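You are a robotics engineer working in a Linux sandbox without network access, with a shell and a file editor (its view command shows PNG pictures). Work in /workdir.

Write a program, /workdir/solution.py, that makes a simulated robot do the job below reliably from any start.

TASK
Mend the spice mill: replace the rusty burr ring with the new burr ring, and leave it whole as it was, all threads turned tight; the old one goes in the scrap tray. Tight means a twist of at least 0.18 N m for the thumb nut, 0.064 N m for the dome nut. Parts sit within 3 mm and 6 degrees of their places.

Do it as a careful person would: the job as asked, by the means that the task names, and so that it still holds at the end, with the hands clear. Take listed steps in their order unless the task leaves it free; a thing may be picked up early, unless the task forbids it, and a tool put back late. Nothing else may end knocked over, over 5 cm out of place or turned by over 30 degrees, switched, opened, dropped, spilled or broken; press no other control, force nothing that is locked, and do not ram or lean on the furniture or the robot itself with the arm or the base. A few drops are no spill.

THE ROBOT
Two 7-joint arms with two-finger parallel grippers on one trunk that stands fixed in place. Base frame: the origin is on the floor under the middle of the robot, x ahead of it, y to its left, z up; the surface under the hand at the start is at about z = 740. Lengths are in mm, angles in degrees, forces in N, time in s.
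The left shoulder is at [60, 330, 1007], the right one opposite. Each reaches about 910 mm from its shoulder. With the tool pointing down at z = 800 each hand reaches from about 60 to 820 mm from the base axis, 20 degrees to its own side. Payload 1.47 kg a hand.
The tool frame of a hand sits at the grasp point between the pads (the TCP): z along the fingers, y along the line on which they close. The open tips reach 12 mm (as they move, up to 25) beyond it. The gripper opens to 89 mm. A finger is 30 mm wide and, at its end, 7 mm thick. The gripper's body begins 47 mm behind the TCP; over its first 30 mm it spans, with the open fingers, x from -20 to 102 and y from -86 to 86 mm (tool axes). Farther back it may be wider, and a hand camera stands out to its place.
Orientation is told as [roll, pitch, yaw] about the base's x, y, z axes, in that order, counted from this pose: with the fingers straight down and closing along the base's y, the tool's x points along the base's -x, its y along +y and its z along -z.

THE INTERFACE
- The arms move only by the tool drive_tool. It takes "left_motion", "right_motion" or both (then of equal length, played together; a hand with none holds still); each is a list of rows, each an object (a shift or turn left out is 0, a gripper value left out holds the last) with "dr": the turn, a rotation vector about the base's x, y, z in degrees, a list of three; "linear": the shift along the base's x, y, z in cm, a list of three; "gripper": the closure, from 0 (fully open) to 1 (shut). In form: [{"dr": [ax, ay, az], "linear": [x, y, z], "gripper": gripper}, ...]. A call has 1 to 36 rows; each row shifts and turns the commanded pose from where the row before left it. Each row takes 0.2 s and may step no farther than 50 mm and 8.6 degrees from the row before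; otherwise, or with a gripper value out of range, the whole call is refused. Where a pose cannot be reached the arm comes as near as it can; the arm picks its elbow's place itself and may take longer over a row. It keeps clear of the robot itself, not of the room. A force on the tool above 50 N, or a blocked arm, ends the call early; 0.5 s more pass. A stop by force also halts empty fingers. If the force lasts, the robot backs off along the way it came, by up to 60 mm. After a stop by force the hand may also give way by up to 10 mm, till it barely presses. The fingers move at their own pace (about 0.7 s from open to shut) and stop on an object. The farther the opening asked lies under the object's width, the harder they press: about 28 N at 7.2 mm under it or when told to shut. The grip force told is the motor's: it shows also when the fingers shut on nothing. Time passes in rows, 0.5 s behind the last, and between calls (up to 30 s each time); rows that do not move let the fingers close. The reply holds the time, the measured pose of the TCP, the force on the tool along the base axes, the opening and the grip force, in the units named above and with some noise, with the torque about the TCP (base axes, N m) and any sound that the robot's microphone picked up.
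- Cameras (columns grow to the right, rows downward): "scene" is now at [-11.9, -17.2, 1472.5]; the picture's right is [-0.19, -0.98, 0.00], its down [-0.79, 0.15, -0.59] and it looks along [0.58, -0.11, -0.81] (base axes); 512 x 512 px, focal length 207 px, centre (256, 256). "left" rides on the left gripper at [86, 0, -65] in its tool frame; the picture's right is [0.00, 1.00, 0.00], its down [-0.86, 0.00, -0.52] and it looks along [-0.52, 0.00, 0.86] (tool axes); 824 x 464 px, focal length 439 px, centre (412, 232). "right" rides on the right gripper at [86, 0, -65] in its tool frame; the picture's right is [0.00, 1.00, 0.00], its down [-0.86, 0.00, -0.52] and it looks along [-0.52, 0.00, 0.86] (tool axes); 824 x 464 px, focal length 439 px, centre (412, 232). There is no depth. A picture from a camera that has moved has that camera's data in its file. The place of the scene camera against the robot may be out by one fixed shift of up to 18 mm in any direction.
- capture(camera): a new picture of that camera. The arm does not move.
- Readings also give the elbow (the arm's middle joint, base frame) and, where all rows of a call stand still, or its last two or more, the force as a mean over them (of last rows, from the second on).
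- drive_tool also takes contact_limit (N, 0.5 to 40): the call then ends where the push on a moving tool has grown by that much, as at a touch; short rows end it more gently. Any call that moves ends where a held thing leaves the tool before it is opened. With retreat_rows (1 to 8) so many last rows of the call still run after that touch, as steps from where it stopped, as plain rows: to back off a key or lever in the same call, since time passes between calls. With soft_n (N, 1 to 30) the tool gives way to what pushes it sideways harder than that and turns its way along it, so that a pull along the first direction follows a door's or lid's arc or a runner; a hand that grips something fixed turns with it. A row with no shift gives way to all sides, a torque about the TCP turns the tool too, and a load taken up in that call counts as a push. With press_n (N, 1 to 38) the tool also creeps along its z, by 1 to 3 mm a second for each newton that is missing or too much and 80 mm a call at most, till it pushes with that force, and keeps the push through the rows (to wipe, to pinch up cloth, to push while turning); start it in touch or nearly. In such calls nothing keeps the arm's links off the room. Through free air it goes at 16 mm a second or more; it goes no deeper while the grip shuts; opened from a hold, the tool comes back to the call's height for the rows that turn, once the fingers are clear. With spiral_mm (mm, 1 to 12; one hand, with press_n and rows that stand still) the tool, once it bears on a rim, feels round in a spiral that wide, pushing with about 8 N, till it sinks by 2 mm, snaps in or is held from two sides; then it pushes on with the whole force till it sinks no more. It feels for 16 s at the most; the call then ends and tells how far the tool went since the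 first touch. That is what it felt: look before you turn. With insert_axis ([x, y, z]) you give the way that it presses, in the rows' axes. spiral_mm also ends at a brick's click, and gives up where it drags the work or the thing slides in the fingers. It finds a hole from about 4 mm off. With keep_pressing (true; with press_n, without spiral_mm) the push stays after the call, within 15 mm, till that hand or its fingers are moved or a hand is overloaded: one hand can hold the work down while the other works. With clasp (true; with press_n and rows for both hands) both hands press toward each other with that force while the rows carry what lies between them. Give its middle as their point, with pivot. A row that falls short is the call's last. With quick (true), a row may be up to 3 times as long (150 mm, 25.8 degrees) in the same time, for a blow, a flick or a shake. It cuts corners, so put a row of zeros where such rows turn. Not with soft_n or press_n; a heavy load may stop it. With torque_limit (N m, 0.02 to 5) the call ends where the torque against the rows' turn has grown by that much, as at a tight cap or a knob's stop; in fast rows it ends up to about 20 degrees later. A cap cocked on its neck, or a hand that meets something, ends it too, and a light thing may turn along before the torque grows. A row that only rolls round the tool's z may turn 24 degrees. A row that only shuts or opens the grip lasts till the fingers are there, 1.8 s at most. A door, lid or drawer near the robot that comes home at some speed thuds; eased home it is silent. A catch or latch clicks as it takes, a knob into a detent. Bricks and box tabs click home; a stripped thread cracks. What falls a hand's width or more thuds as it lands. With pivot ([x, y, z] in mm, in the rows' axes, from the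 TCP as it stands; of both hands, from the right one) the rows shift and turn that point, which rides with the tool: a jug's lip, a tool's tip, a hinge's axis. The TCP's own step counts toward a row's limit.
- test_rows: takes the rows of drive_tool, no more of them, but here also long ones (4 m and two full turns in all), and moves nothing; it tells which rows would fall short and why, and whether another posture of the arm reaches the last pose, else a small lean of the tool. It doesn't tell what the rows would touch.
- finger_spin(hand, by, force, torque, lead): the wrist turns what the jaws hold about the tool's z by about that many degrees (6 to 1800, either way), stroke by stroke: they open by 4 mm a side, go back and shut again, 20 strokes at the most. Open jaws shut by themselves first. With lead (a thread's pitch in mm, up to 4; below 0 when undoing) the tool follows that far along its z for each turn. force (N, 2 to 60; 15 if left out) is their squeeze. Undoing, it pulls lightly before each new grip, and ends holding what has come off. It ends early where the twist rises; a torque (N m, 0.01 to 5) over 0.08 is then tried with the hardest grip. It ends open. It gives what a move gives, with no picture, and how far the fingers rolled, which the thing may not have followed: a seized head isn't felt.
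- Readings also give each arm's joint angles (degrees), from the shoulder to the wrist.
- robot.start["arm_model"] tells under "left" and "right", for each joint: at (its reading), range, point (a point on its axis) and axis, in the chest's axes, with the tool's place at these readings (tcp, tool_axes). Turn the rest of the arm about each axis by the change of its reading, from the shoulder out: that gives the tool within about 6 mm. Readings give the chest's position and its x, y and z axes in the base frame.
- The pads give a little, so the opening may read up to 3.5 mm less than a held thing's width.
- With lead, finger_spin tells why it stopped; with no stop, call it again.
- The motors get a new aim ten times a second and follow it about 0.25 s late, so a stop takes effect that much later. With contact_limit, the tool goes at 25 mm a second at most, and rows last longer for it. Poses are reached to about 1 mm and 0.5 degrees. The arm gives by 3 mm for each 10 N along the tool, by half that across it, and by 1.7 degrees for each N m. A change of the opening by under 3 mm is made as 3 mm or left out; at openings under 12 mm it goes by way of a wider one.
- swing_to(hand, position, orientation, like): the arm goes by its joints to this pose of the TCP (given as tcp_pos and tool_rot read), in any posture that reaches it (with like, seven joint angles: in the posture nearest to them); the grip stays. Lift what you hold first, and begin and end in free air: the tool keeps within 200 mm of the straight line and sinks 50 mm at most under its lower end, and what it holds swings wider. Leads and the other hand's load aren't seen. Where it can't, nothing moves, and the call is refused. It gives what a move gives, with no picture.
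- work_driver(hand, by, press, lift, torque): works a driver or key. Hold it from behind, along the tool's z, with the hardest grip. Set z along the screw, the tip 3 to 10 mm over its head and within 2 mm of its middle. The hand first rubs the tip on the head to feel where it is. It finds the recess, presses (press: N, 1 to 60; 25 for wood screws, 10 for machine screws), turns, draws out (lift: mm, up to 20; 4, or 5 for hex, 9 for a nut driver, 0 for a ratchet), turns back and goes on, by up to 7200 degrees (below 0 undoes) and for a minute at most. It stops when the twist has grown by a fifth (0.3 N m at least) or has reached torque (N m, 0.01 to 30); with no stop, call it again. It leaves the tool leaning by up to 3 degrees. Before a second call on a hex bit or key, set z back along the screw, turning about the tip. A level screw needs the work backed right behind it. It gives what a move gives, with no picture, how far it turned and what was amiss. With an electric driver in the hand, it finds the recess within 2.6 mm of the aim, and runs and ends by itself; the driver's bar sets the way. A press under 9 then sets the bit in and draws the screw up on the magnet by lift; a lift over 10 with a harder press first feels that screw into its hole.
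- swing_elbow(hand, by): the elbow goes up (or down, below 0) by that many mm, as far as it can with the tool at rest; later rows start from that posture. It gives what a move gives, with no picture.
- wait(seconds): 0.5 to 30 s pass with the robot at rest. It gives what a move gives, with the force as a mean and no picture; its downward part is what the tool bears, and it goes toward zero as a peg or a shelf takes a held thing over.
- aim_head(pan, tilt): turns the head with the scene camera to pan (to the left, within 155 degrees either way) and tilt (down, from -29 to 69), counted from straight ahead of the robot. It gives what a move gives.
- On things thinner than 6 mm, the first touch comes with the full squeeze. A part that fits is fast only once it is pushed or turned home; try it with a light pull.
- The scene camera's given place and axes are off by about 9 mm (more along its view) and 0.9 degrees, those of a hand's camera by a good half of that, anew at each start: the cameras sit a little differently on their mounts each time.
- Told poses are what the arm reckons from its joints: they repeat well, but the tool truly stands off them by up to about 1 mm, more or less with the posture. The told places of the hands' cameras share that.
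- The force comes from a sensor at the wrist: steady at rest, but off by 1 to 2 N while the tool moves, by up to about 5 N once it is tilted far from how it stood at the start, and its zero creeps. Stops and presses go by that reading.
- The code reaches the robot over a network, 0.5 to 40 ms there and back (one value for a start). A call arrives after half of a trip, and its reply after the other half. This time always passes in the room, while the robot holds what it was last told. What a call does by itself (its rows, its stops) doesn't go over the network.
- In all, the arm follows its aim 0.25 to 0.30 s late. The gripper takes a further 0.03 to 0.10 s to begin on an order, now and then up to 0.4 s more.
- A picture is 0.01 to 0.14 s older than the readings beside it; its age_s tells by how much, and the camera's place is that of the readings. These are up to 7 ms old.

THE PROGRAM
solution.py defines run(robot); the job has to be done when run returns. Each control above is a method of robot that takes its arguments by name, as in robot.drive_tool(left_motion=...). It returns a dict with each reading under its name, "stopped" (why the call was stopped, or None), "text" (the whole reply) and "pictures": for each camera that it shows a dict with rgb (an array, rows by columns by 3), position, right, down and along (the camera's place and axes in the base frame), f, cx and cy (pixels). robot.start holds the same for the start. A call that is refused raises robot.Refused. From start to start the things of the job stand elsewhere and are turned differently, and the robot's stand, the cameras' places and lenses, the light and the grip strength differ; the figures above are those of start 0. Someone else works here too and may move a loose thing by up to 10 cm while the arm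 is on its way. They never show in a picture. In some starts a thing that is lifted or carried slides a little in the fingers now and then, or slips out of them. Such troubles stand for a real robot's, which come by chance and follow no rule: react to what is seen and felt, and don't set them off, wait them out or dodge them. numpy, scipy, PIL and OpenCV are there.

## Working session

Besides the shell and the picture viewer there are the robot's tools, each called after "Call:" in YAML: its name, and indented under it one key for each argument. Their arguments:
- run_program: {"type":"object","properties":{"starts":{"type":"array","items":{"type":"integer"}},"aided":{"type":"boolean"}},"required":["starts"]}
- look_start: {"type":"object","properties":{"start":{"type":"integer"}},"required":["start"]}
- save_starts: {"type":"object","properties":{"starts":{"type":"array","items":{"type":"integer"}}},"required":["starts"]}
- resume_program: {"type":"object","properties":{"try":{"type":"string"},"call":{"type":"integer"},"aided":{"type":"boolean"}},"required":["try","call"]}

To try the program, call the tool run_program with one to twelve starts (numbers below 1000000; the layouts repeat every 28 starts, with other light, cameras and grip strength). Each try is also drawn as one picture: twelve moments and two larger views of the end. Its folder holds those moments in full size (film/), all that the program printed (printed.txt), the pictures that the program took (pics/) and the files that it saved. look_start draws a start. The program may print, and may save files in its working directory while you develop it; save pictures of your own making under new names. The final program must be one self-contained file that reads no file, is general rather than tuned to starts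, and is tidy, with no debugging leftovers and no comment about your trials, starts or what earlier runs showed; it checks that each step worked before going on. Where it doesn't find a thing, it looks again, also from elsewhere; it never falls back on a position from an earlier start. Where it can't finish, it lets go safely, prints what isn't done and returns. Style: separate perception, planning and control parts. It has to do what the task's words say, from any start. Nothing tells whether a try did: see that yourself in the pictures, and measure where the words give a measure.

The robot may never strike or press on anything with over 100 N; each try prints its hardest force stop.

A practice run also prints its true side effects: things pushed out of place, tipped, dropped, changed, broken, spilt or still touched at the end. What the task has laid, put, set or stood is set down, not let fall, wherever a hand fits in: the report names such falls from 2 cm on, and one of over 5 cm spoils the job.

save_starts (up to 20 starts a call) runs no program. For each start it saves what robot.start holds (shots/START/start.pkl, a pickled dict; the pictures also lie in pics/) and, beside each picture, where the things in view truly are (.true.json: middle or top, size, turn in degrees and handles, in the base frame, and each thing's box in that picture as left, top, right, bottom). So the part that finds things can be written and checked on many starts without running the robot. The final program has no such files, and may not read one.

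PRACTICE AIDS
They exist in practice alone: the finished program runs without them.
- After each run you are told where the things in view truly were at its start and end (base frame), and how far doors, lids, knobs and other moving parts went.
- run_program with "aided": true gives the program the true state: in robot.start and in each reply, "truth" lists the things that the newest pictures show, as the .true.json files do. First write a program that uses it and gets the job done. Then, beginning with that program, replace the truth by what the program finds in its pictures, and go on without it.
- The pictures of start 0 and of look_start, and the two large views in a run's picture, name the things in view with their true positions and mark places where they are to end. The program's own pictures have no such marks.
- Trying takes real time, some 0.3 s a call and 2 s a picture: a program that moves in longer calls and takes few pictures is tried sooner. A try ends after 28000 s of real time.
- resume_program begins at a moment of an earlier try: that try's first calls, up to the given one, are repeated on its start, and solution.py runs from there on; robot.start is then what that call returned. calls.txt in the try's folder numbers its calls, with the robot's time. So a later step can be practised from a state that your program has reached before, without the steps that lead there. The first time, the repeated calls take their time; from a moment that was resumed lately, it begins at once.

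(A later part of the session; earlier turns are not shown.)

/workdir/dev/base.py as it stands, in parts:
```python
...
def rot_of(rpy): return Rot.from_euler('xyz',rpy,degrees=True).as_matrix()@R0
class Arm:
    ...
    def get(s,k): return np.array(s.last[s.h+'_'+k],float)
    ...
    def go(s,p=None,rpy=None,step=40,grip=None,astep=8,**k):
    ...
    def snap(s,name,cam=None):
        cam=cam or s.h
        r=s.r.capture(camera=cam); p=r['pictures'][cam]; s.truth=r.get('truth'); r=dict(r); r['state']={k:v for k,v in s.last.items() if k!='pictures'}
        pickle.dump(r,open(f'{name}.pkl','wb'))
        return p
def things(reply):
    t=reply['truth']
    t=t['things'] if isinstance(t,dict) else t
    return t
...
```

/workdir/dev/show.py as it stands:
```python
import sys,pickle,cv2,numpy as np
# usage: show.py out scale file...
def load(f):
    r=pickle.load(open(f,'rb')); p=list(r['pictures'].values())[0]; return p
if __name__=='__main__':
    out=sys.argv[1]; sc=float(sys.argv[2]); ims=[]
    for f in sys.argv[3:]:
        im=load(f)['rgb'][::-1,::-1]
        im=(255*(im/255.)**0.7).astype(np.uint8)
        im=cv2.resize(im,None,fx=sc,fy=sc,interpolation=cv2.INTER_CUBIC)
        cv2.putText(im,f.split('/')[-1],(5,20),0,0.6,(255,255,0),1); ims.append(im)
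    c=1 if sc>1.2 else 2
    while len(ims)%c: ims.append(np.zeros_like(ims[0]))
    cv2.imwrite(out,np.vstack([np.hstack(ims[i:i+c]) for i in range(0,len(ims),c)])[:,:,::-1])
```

View /workdir/runs/013_start0/film.png

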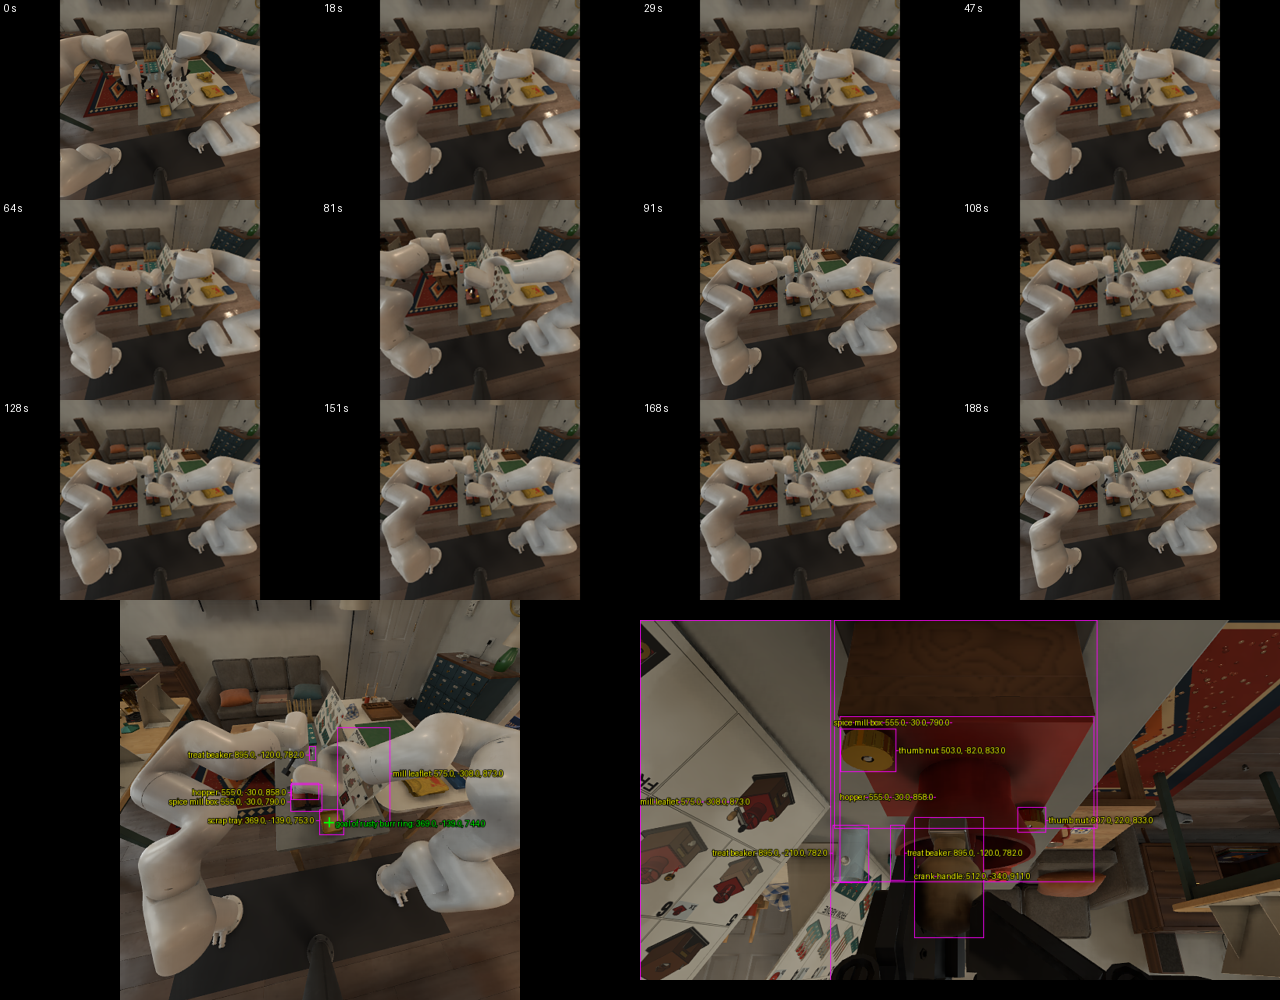

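```bash
cd /workdir; sed -n 60,110p runs/013_start0/printed.txt | cut -c1-260; python3 - <<'E'
import pickle
r=pickle.load(open('runs/013_start0/r.pkl','rb'))
for t in r['truth']: print(t)
E
```

```text
grip t 73.7 p [502.6 -82.  855.5] r [-0.1  0.  40. ] F [ 0.  -0.5 -0.1] T [0.07 0.01 0.  ] gap 35.2 0.1 j7 -92.8 None
go t 75.2 p [ 502.3  -82.  1049.4] r [-0.2  0.  40. ] F [-0.1 -0.3 -0.5] T [ 0.04 -0.01  0.01] gap 35.2 0.1 j7 -93.8 None
go t 79.4 p [ 605.8  119.8 1050.3] r [  0.2   0.1 180. ] F [-0.1 -0.1 -0.3] T [ 0.01 -0.02  0.  ] gap 35.2 0.2 j7 17.9 None
go t 81.3 p [ 468.4  -30.1 1026.7] r [  0.  -35.    0.1] F [ 0.  -0.4  0.4] T [0.06 0.05 0.04] gap 44.8 0.0 j7 -103.8 None
go t 84.6 p [467.7 -29.5 929.1] r [  0.2 -35.   -0.1] F [-2.2 -0.3  5.1] T [-0.05  0.07 -0.02] gap 47.7 9.1 j7 -94.9 None
grip t 85.5 p [468.  -30.2 928.9] r [  0.  -35.   -0.1] F [-2.1 -0.6  5.3] T [-0.13  0.1  -0.09] gap 47.7 20.4 j7 -94.9 None
time: 85.5
left_tcp_pos: [605.7, 119.6, 1050.2]
left_tool_rot: [0.2, 0.0, 179.9]
left_contact_force: [0.1, -0.3, -0.2]
left_mean force: [-0.15, -0.23, -0.27]
left_torque: [0.03, 0.01, 0.01]
left_finger_gap: 35.2
left_grip_force: 0.0
left_joint angles: [30.9, 22.7, -13.4, 74.1, 5.3, 83.6, 17.9]
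left_elbow: [204.0, 258.0, 1258.1]
right_tcp_pos: [468.0, -30.2, 928.9]
right_tool_rot: [0.0, -35.0, -0.1]
right_contact_force: [-2.1, -0.6, 5.3]
right_mean force: [-2.17, -0.47, 5.09]
right_torque: [-0.13, 0.1, -0.09]
right_finger_gap: 47.7
right_grip_force: 20.4
right_joint angles: [90.1, -3.8, -48.5, 135.1, -54.6, 31.2, -94.9]
right_elbow: [99.0, -315.1, 1302.1]
right joints allow a turn about the tool's z of: [270.0, -80.0]
chest position: [-0.2, 0.1, 1007.1]
chest axes: [[1.0, 0.0, 0.0001], [0.0, 1.0, 0.0], [-0.0001, 0.0, 1.0]]
head pan, tilt: [-10.8, 53.7]
go t 87.7 p [ 555.8  -30.3 1000.4] r [   0.     0.1 -119.9] F [0.1 0.1 0. ] T [-0.01  0.02  0.  ] gap 35.2 0.2 j7 91.7 None
go t 89.8 p [554.3 -30.5 928.3] r [  -0.1    0.  -120.1] F [-0.6 -0.3 -0.2] T [ 0.04 -0.08  0.01] gap 35.2 0.0 j7 90.3 None
grip t 90.8 p [553.8 -30.3 928.8] r [  -0.1    0.1 -120. ] F [-1.8  0.2  0.4] T [ 0.08 -0.01  0.01] gap 24.0 27.9 j7 90.3 None
yaw -118.6 Tz -0.06 [-3.   0.7  0.3] [-172.0, -173.0, -172.0] []
yaw -117.2 Tz -0.06 [-3.   1.   0.5] [-171.0, -173.0, -171.0] []
yaw -115.7 Tz -0.07 [-3.2  0.9  0.4] [-171.0, -173.0, -171.0] []
yaw -113.9 Tz -0.08 [-0.5  0.4 -0.3] [-170.0, -173.0, -170.0] []
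yaw -112.6 Tz -0.07 [-2.5  1.4  0. ] [-169.0, -173.0, -169.0] []
yaw -111.2 Tz -0.07 [-0.8  0.1 -0.4] [-169.0, -173.0, -169.0] []
yaw -109.7 Tz -0.06 [-2.6  1.2  0. ] [-168.0, -174.0, -168.0] []
yaw -108.0 Tz -0.07 [-0.5  0.4 -0.1] [-168.0, -173.0, -168.0] []
yaw -106.6 Tz -0.07 [-2.6  1.3  0.3] [-167.0, -174.0, -167.0] []
yaw -105.1 Tz -0.06 [-0.7  2.2 -0.3] [-167.0, -174.0, -167.0] []
yaw -103.7 Tz -0.06 [-2.5  1.4  0.1] [-167.0, -174.0, -166.0] []
yaw -102.2 Tz -0.05 [-0.7 -0.1 -0.3] [-166.0, -174.0, -166.0] []
yaw -100.7 Tz -0.07 [-2.5  1.   0.1] [-166.0, -174.0, -166.0] []
yaw -99.3 Tz -0.08 [-0.3  0.2 -0.4] [-165.0, -174.0, -165.0] []
yaw -100.8 Tz 0.08 [-0.7 -0.4 -0.2] [-167.0, -175.0, -167.0] []
yaw -102.7 Tz 0.11 [ 0.2 -0.6 -0.1] [-169.0, -175.0, -169.0] []
yaw -104.6 Tz 0.15 [-0.4 -0.2 -0.3] [-170.0, -176.0, -171.0] []
yaw -106.7 Tz 0.13 [-0.1 -0.3 -0.2] [-173.0, -176.0, -173.0] []
yaw -108.5 Tz 0.14 [-2.3  0.6  0.2] [-174.0, -176.0, -174.0] []
{'name': 'new burr ring', 'centre': [728.0, -49.0, 753.0], 'size': [44.0, 51.0, 26.0], 'yaw': -87.0, 'tilt': 0, 'foot_top_z': [740.0, 766.0]}
{'name': 'hopper', 'centre': [555.0, -30.0, 858.0], 'size': [130.0, 130.0, 72.0], 'yaw': 180.0, 'tilt': 0, 'foot_top_z': [822.0, 894.0]}
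{'name': 'crank handle', 'centre': [512.0, -34.0, 911.0], 'size': [102.0, 24.0, 40.0], 'yaw': -173.0, 'tilt': 4, 'foot_top_z': [888.0, 935.0]}
{'name': 'thumb nut', 'centre': [607.0, 22.0, 833.0], 'size': [26.0, 26.0, 14.0], 'yaw': -180.0, 'tilt': 0, 'foot_top_z': [826.0, 840.0]}
{'name': 'thumb nut', 'centre': [503.0, -82.0, 833.0], 'size': [26.0, 26.0, 14.0], 'yaw': 155.0, 'tilt': 0, 'foot_top_z': [826.0, 840.0]}
{'name': 'dome nut', 'centre': [554.0, -29.0, 911.0], 'size': [24.0, 24.0, 20.0], 'yaw': -173.0, 'tilt': 2, 'foot_top_z': [901.0, 922.0]}
{'name': 'scrap tray', 'top': [369.0, -139.0, 744.0], 'size': [114.0, 94.0], 'yaw': 180.0}
{'name': 'spice mill box', 'centre': [555.0, -30.0, 790.0], 'size': [160.0, 160.0, 100.0], 'yaw': 180.0, 'tilt': 0, 'foot_top_z': [740.0, 840.0]}
{'name': 'scrap tray', 'centre': [369.0, -139.0, 753.0], 'size': [120.0, 100.0, 26.0], 'yaw': 180.0, 'tilt': 0, 'foot_top_z': [740.0, 766.0]}
{'name': 'mill leaflet', 'centre': [575.0, -308.0, 873.0], 'size': [420.0, 193.0, 265.0], 'yaw': -180.0, 'tilt': 0, 'foot_top_z': [740.0, 1005.0]}
{'name': 'treat beaker', 'centre': [895.0, -30.0, 782.0], 'size': [68.0, 46.0, 84.0], 'yaw': -180.0, 'tilt': 0, 'foot_top_z': [740.0, 824.0]}
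```

```bash
cd /workdir; python3 dev/show.py dev/v.png 1 runs/011_start0/h0.pkl runs/011_start0/h180.pkl runs/011_start0/r0.pkl runs/011_start0/r180.pkl runs/012_start0/b2.pkl runs/012_start0/b5.pkl runs/008_start0/f.pkl runs/008_start0/g.pkl
```

```text
(no output)
```

View /workdir/dev/v.png

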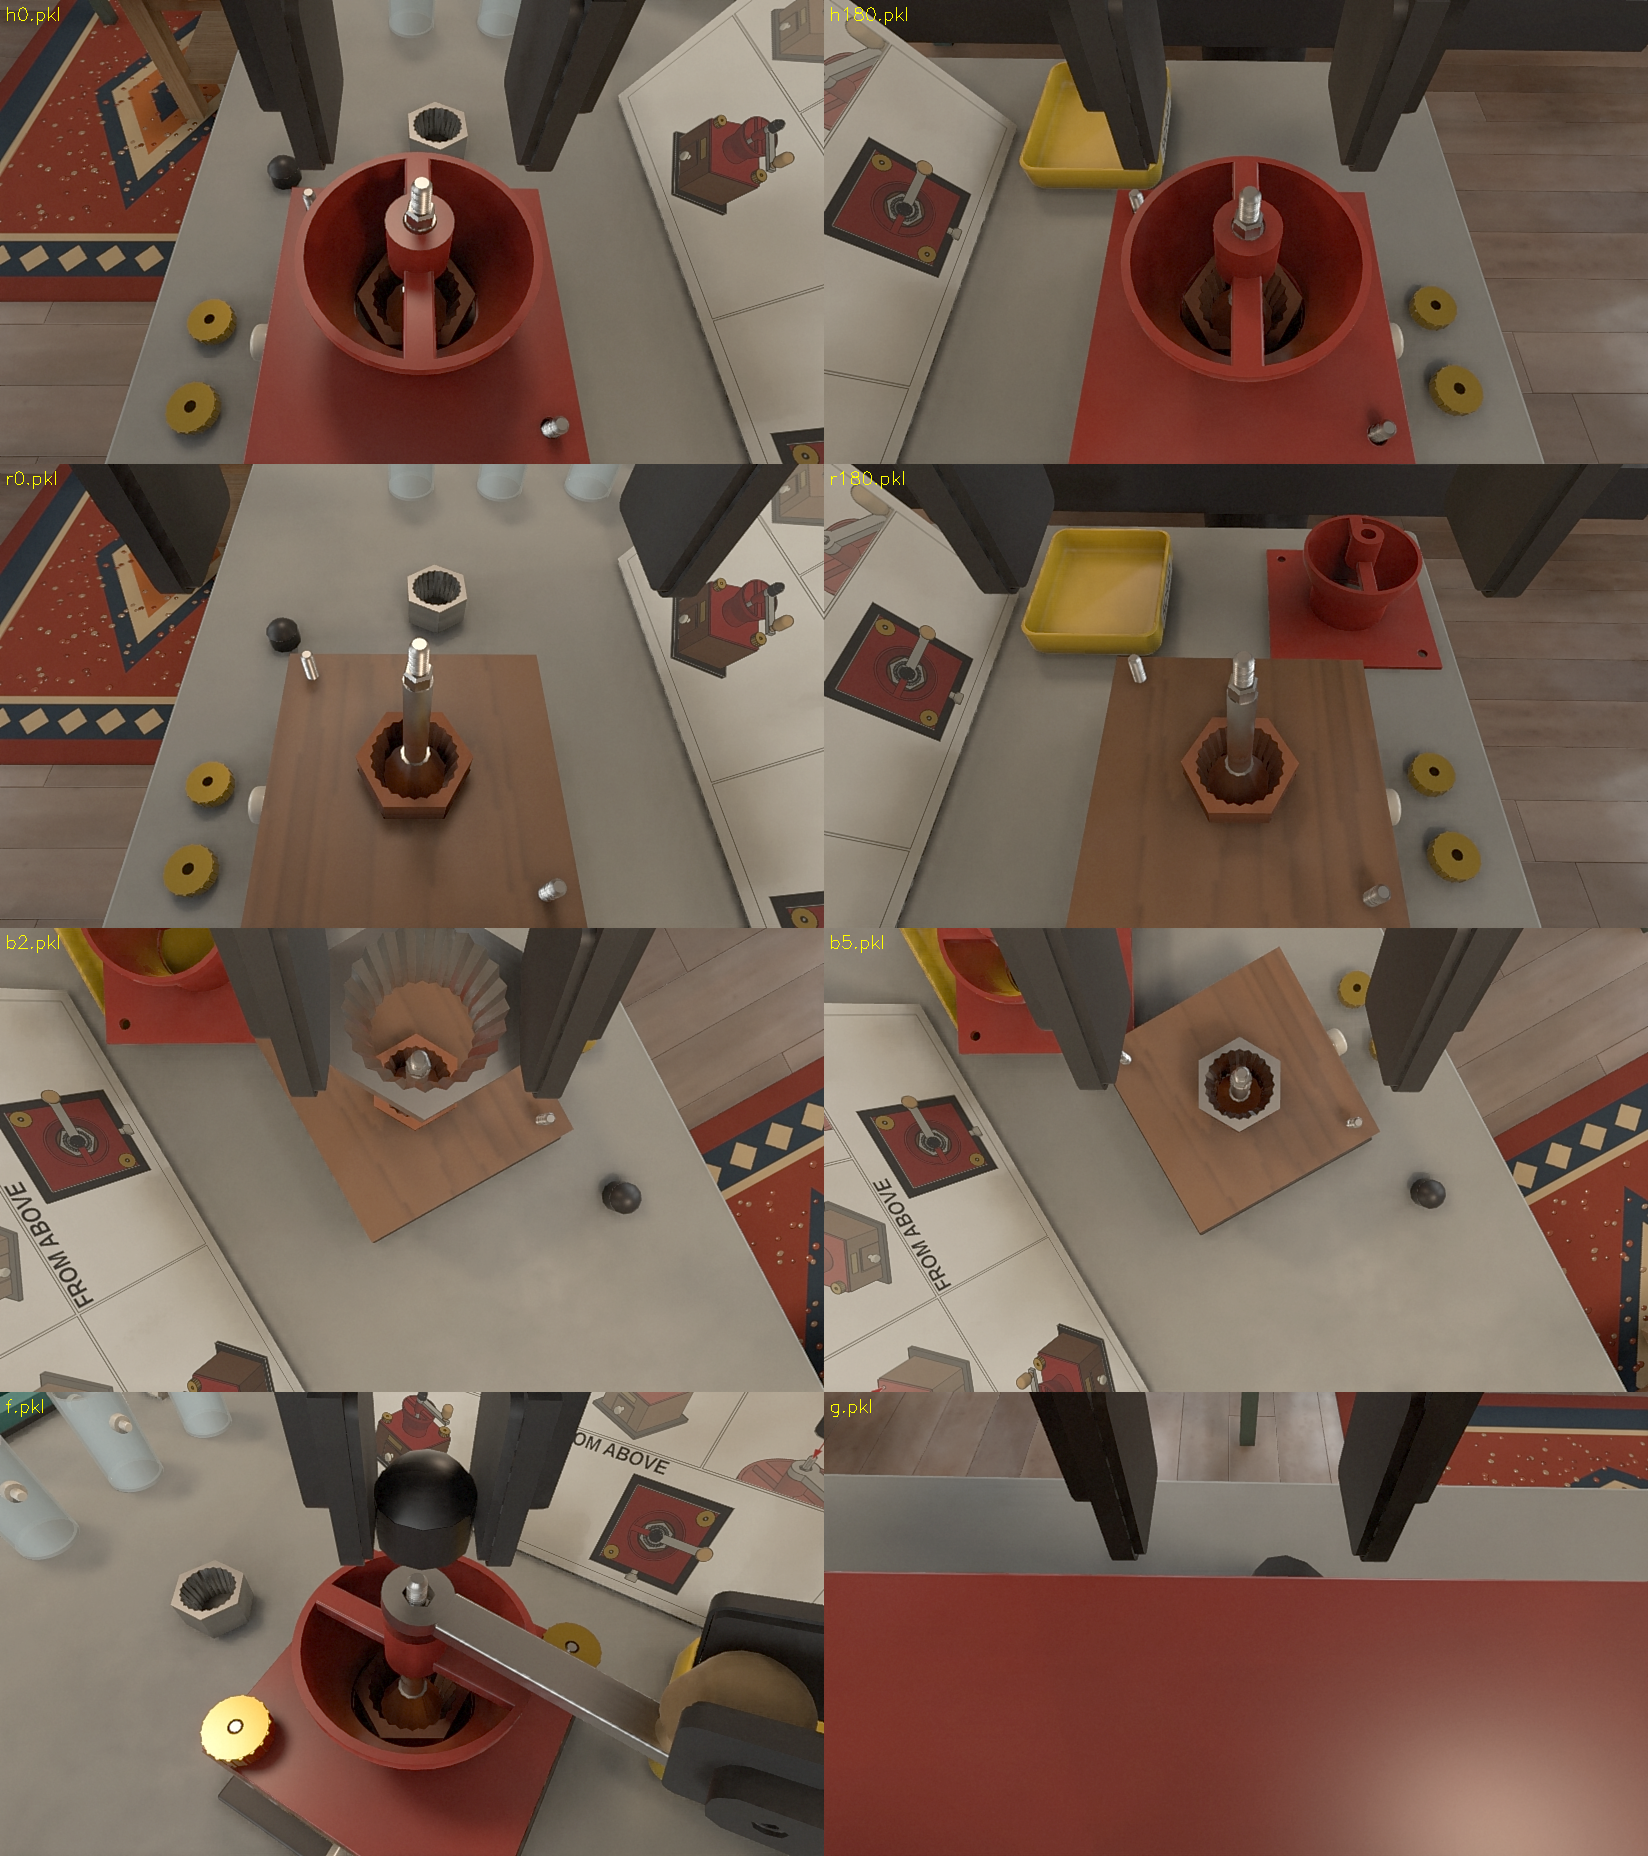

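```bash
cd /workdir; python3 - <<'E'
import pickle,numpy as np
s=pickle.load(open('shots/0/start.pkl','rb'))
print(s.keys())
for h in ('left','right'):
    m=s['arm_model'][h]
    print(h,type(m))
    if isinstance(m,dict):
        for k,v in m.items():
            if isinstance(v,list) and isinstance(v[0],dict):
                for j in v: print('  ',j)
            else: print(k,v)
for i in range(28):
    s=pickle.load(open(f'shots/{i}/start.pkl','rb'))
    print(i,s['left_tcp_pos'],s['left_tool_rot'],s['right_tcp_pos'],s['right_tool_rot'],s['head pan, tilt'],[round(s['pictures'][c]['f']) for c in ('scene','left','right')],s['chest position'])
E
cat dev/e9.py
```

```text
dict_keys(['stopped', 'text', 'time', 'left_tcp_pos', 'left_tool_rot', 'left_contact_force', 'left_torque', 'left_finger_gap', 'left_grip_force', 'left_joint angles', 'left_elbow', 'right_tcp_pos', 'right_tool_rot', 'right_contact_force', 'right_torque', 'right_finger_gap', 'right_grip_force', 'right_joint angles', 'right_elbow', 'chest position', 'chest axes', 'head pan, tilt', 'pictures', 'arm_model'])
left <class 'dict'>
at [35.87, -12.87, 1.65, 107.25, 0.34, 85.6, -142.51]
range [[-175.0, 175.0], [-116.0, 118.0], [-175.0, 175.0], [-3.0, 181.0], [-175.0, 175.0], [-95.0, 178.0], [-175.0, 175.0]]
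point [[60.0, 330.0, 0.0], [60.0, 330.0, 0.0], [7.1, 368.2, 285.6], [47.7, 337.0, 297.3], [323.2, 125.4, 348.4], [323.2, 125.4, 348.4], [383.6, 79.2, 251.4]]
axis [[0.0, 0.0, -1.0], [0.5859, 0.8104, 0.0], [0.1805, -0.1305, -0.9749], [0.6085, 0.7936, 0.0064], [-0.7916, 0.6063, 0.0765], [0.6081, 0.7939, 0.0005], [-0.0005, -0.0002, 1.0]]
slides [False, False, False, False, False, False, False]
tcp [383.6, 79.2, 101.6]
tool_axes [[-1.0, -0.0006, -0.0005], [-0.0006, 1.0, 0.0002], [0.0005, 0.0002, -1.0]]
right <class 'dict'>
at [95.71, -40.32, -55.61, 112.62, -32.39, 92.58, -134.24]
range [[-175.0, 175.0], [-116.0, 118.0], [-175.0, 175.0], [-3.0, 181.0], [-175.0, 175.0], [-95.0, 178.0], [-175.0, 175.0]]
point [[60.0, -330.0, 0.0], [60.0, -330.0, 0.0], [78.9, -518.6, 223.4], [119.7, -491.8, 242.6], [385.1, -276.4, 323.1], [385.1, -276.4, 323.1], [437.9, -221.9, 226.0]]
axis [[0.0, 0.0, 1.0], [-0.995, -0.0995, 0.0], [0.0644, -0.6438, 0.7624], [-0.6246, 0.5699, 0.534], [0.6937, 0.719, 0.0441], [-0.7196, 0.6944, -0.0013], [0.0003, -0.0015, -1.0]]
slides [False, False, False, False, False, False, False]
tcp [438.0, -222.1, 76.2]
tool_axes [[-1.0, -0.0045, -0.0003], [-0.0045, 1.0, -0.0015], [0.0003, -0.0015, -1.0]]
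0 [383.7, 79.5, 1108.7] [0.0, 0.0, 0.1] [438.0, -222.1, 1083.3] [-0.1, 0.0, 0.3] [-10.8, 53.7] [207, 439, 439] [-0.1, 0.1, 1007.1]
1 [363.5, 147.0, 1114.2] [-0.1, -0.1, 0.0] [369.9, -129.1, 1094.4] [0.0, -0.1, -0.1] [15.7, 50.0] [207, 439, 439] [0.0, 0.0, 1007.0]
2 [364.3, 285.5, 1149.6] [0.0, 0.1, 0.0] [459.2, -52.3, 1131.1] [0.0, 0.1, 0.0] [13.3, 53.2] [220, 439, 439] [0.1, -0.1, 1007.0]
3 [360.8, 151.4, 1082.4] [0.0, 0.0, 0.0] [372.5, -121.6, 1175.9] [0.0, 0.0, -0.2] [-4.8, 53.8] [197, 439, 439] [-0.0, -0.3, 1007.0]
4 [377.3, 104.1, 1074.7] [-0.1, 0.1, 0.1] [335.0, -202.6, 1149.6] [-0.2, -0.1, 0.0] [-5.8, 46.7] [200, 439, 439] [0.1, -0.2, 1007.1]
5 [308.8, 241.0, 1150.4] [0.0, 0.0, 0.1] [385.1, -70.8, 1176.6] [0.0, 0.0, 0.0] [6.3, 52.1] [231, 439, 439] [0.1, -0.0, 1007.0]
6 [429.2, 173.4, 1078.8] [0.0, 0.0, 0.1] [374.5, -117.1, 1177.3] [0.0, -0.1, 0.0] [-0.6, 51.7] [201, 439, 439] [-0.1, 0.1, 1007.2]
7 [367.0, 137.2, 1115.9] [0.0, 0.0, 0.1] [329.8, -211.2, 1154.9] [-0.2, -0.2, 0.2] [-3.1, 50.8] [261, 439, 439] [0.1, 0.1, 1006.9]
8 [379.8, 264.7, 1091.5] [0.0, 0.0, 0.0] [381.2, -90.7, 1094.1] [0.1, 0.0, 0.0] [12.8, 49.5] [244, 439, 439] [-0.1, -0.2, 1007.2]
9 [408.3, 217.3, 1083.9] [0.0, 0.1, 0.0] [427.5, -176.5, 1069.4] [0.0, 0.1, 0.1] [4.2, 54.0] [221, 439, 439] [0.2, 0.2, 1007.1]
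10 [331.6, 208.3, 1166.2] [0.0, 0.0, 0.0] [459.8, -55.1, 1117.5] [0.0, 0.0, 0.0] [18.5, 53.5] [195, 439, 439] [0.1, 0.0, 1007.1]
11 [378.0, 101.0, 1168.4] [0.2, 0.0, -0.1] [365.3, -141.0, 1088.4] [-0.1, 0.1, 0.1] [-8.4, 49.7] [193, 439, 439] [0.1, 0.1, 1006.9]
12 [310.3, 240.1, 1152.5] [0.1, -0.1, 0.1] [489.7, -74.7, 1077.4] [0.0, 0.0, 0.1] [9.2, 51.3] [247, 439, 439] [-0.0, 0.1, 1006.8]
13 [363.5, 145.8, 1131.8] [0.0, 0.0, 0.1] [369.5, -129.6, 1172.4] [0.0, 0.0, 0.1] [-9.0, 54.5] [192, 439, 439] [0.2, -0.0, 1006.9]
14 [367.7, 135.9, 1135.8] [0.0, 0.0, 0.1] [361.4, -150.7, 1112.3] [0.0, 0.0, 0.1] [-2.6, 48.4] [229, 439, 439] [0.1, 0.1, 1007.0]
15 [392.9, 336.7, 1129.3] [-0.1, 0.1, 0.0] [391.5, 2.9, 1135.5] [0.0, 0.0, 0.0] [22.6, 64.6] [204, 439, 439] [-0.0, -0.1, 1007.1]
16 [329.2, 211.3, 1141.8] [0.0, -0.1, 0.0] [386.8, -57.3, 1076.2] [0.0, 0.1, 0.1] [6.7, 48.0] [193, 439, 439] [0.1, -0.1, 1007.0]
17 [374.8, 271.6, 1107.8] [0.1, -0.1, 0.1] [377.5, -104.0, 1156.2] [0.0, 0.0, -0.1] [19.9, 48.6] [217, 439, 439] [0.1, -0.0, 1007.0]
18 [334.4, 204.0, 1131.5] [0.0, 0.1, 0.0] [382.3, -82.9, 1116.1] [0.0, 0.0, 0.1] [1.6, 50.2] [230, 439, 439] [-0.1, -0.1, 1007.1]
19 [378.8, 100.9, 1121.6] [0.0, -0.1, 0.0] [427.7, -177.0, 1077.5] [-0.1, 0.0, 0.1] [-11.2, 50.0] [200, 439, 439] [0.0, 0.1, 1006.9]
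20 [360.8, 152.0, 1144.9] [0.0, 0.0, 0.0] [345.3, -184.2, 1162.6] [0.0, 0.0, 0.0] [-1.4, 53.9] [231, 439, 439] [0.2, 0.0, 1006.9]
21 [372.9, 273.8, 1123.1] [0.0, 0.1, 0.0] [385.9, -65.1, 1158.2] [0.0, 0.0, 0.1] [9.6, 57.6] [248, 439, 439] [-0.2, 0.1, 1007.0]
22 [341.6, 192.2, 1148.0] [-0.1, 0.0, 0.1] [379.0, -98.3, 1110.9] [0.1, 0.0, -0.1] [4.2, 56.4] [244, 439, 439] [0.0, 0.2, 1007.0]
23 [448.9, 340.0, 1120.3] [0.0, 0.0, 0.0] [377.1, -105.9, 1161.3] [0.0, 0.0, -0.1] [6.4, 51.8] [232, 439, 439] [0.2, 0.1, 1007.0]
24 [342.4, 189.9, 1148.4] [0.0, 0.0, 0.0] [374.6, -112.1, 1091.4] [0.1, 0.0, 0.1] [10.0, 52.9] [212, 439, 439] [-0.0, -0.0, 1007.0]
25 [396.9, 319.7, 1086.0] [0.0, -0.1, 0.1] [386.0, -64.0, 1123.9] [0.0, -0.1, 0.1] [8.1, 54.5] [196, 439, 439] [-0.1, -0.0, 1007.0]
26 [354.2, 167.2, 1145.5] [0.0, 0.0, 0.1] [356.9, -161.9, 1101.1] [0.0, 0.0, 0.0] [3.0, 50.0] [232, 439, 439] [0.1, -0.1, 1007.0]
27 [370.6, 127.7, 1142.1] [0.1, 0.0, 0.1] [356.6, -162.1, 1129.1] [0.0, 0.0, 0.0] [5.9, 54.2] [206, 439, 439] [-0.0, -0.1, 1006.9]
def fine(a,p,rpy=None):
    a.go(p,rpy); a.go(p,rpy)
def run(robot):
    a,b=begin(robot)
    m=np.array([555.5,-30,0.])
    b.go([250,-300,1100],[0,-70,0]); a.last=b.last
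    a.go(m+[0,0,1000],[0,0,270],grip=0.33)
    rp=[0,35,150]; off=rot_of(rp)@[-5,0,15]
    a.go(m+[0,0,980]-off,rp); a.snap('a0'); print(a.last['text'])
    fine(a,m+[0,0,860]-off); a.snap('a1')
    a.go(m+[0,0,836]-off,contact_limit=4,step=3); a.grip(0.65); a.snap('a2')
    a.go(m+[0,0,866]-off,contact_limit=20,step=3); a.snap('a3'); tr({'truth':a.truth},['spindle','rusty'])
    a.go(m+[0,0,960]-off,contact_limit=10,step=5); a.snap('a4'); tr({'truth':a.truth},['spindle','rusty'])
    t=np.array([369,-139,0.])
    a.go(t+[0,0,960]-off); a.go(t+[0,0,790]-off); a.go(t+[0,0,760]-off,contact_limit=3,step=2); a.snap('a5'); a.grip(0.35);  a.go(t+[0,0,1000]-off)
    for y in (90,180,270):
        a.go(m+[0,0,950],[0,0,y],grip=0); a.snap('s%d'%y)
    n=np.array([728,-49,0.]); rp=[0,35,123]; off=rot_of(rp)@[-5,0,15]
    a.go(m+[0,0,1000]); a.go(n+[0,0,990]-off,rp,grip=0.33); fine(a,n+[0,0,800]-off); a.snap('b0')
    a.go(n+[0,0,766]-off,contact_limit=4,step=3); a.grip(0.65); a.snap('b1')
    a.go(n+[0,0,970]-off); rp=[0,35,150]; off=rot_of(rp)@[-5,0,15]
    fine(a,m+[0,0,970]-off,rp); a.snap('b2'); tr({'truth':a.truth},['spindle','new'])
    a.go(m+[0,0,880]-off,contact_limit=4,step=5); a.go(m+[0,0,853]-off,contact_limit=4,step=3);a.snap('b3'); tr({'truth':a.truth},['spindle','new'])
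    a.go(m+[0,0,833]-off,contact_limit=6,step=1);a.snap('b4'); tr({'truth':a.truth},['spindle','new'])
    a.grip(0.35); a.go(m+[0,0,1000]-off,step=20); a.snap('b5'); tr({'truth':a.truth})
```

```bash
cd /workdir; cat > dev/e11.py <<'E'
SH={'left':np.array([60,330,1007.]),'right':np.array([60,-330,1007.])}
def reach_ok(h,p,rpy):
    R=rot_of(rpy); w=p-247*R[:,2]-SH[h]; a=w@R[:,2]; r=np.linalg.norm(w-a*R[:,2])
    return 648.7-np.hypot(r-76,a)
def clamp(h,p,rpy):
    p=np.array(p,float)
    while reach_ok(h,p,rpy)<15:
        d=SH[h]-p; d[2]=0; p+=5*d/np.linalg.norm(d)
    return p
def run(robot):
    import time,os
    t0=time.time(); print('wall',t0,os.getcwd(),os.path.exists('/workdir/dev/base.py'),os.cpu_count())
    a=Arm(robot); b=Arm(robot,'right'); b.rpy[2]+=360
    m=np.array([t for t in things(robot.start) if t['name']=='hopper'][0]['centre']); m[2]=0
    for me,ot in ((a,b),(b,a)):
        s=1 if ot.h=='left' else -1
        ot.go([330,s*380,1120]); me.last=ot.last
        az=np.degrees(np.arctan2(*(m-SH[me.h])[1::-1]))
        V=[(45,0,1050,0),(45,0,975,0),(135,0,975,0),(180,30,980,-20),(225,0,975,0),(315,0,975,0),(330,-20,1000,0)]
        if me.h=='right': V=V[::-1]
        for i,(y,l,z,d) in enumerate(V):
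            rp=[0,l,az+y]; p=clamp(me.h,m+[0,0,z],rp)
            me.go(p,rp); print('  err',me.p-p,me.get('joint angles'),me.get('elbow'))
            if i==2:
                for k in range(3): me.go(p,rp); print('  err',me.p-p,me.rpy-rp)
            me.snap(f'{me.h}{i}')
        me.go(clamp(me.h,m+[0,0,1100],[0,0,0]),[0,0,az+(60 if me.h=='left' else 300)]); ot.last=me.last
    print('wall',time.time(),time.time()-t0)
E
cat dev/base.py dev/e11.py > solution.py
```

```text
(no output)
```

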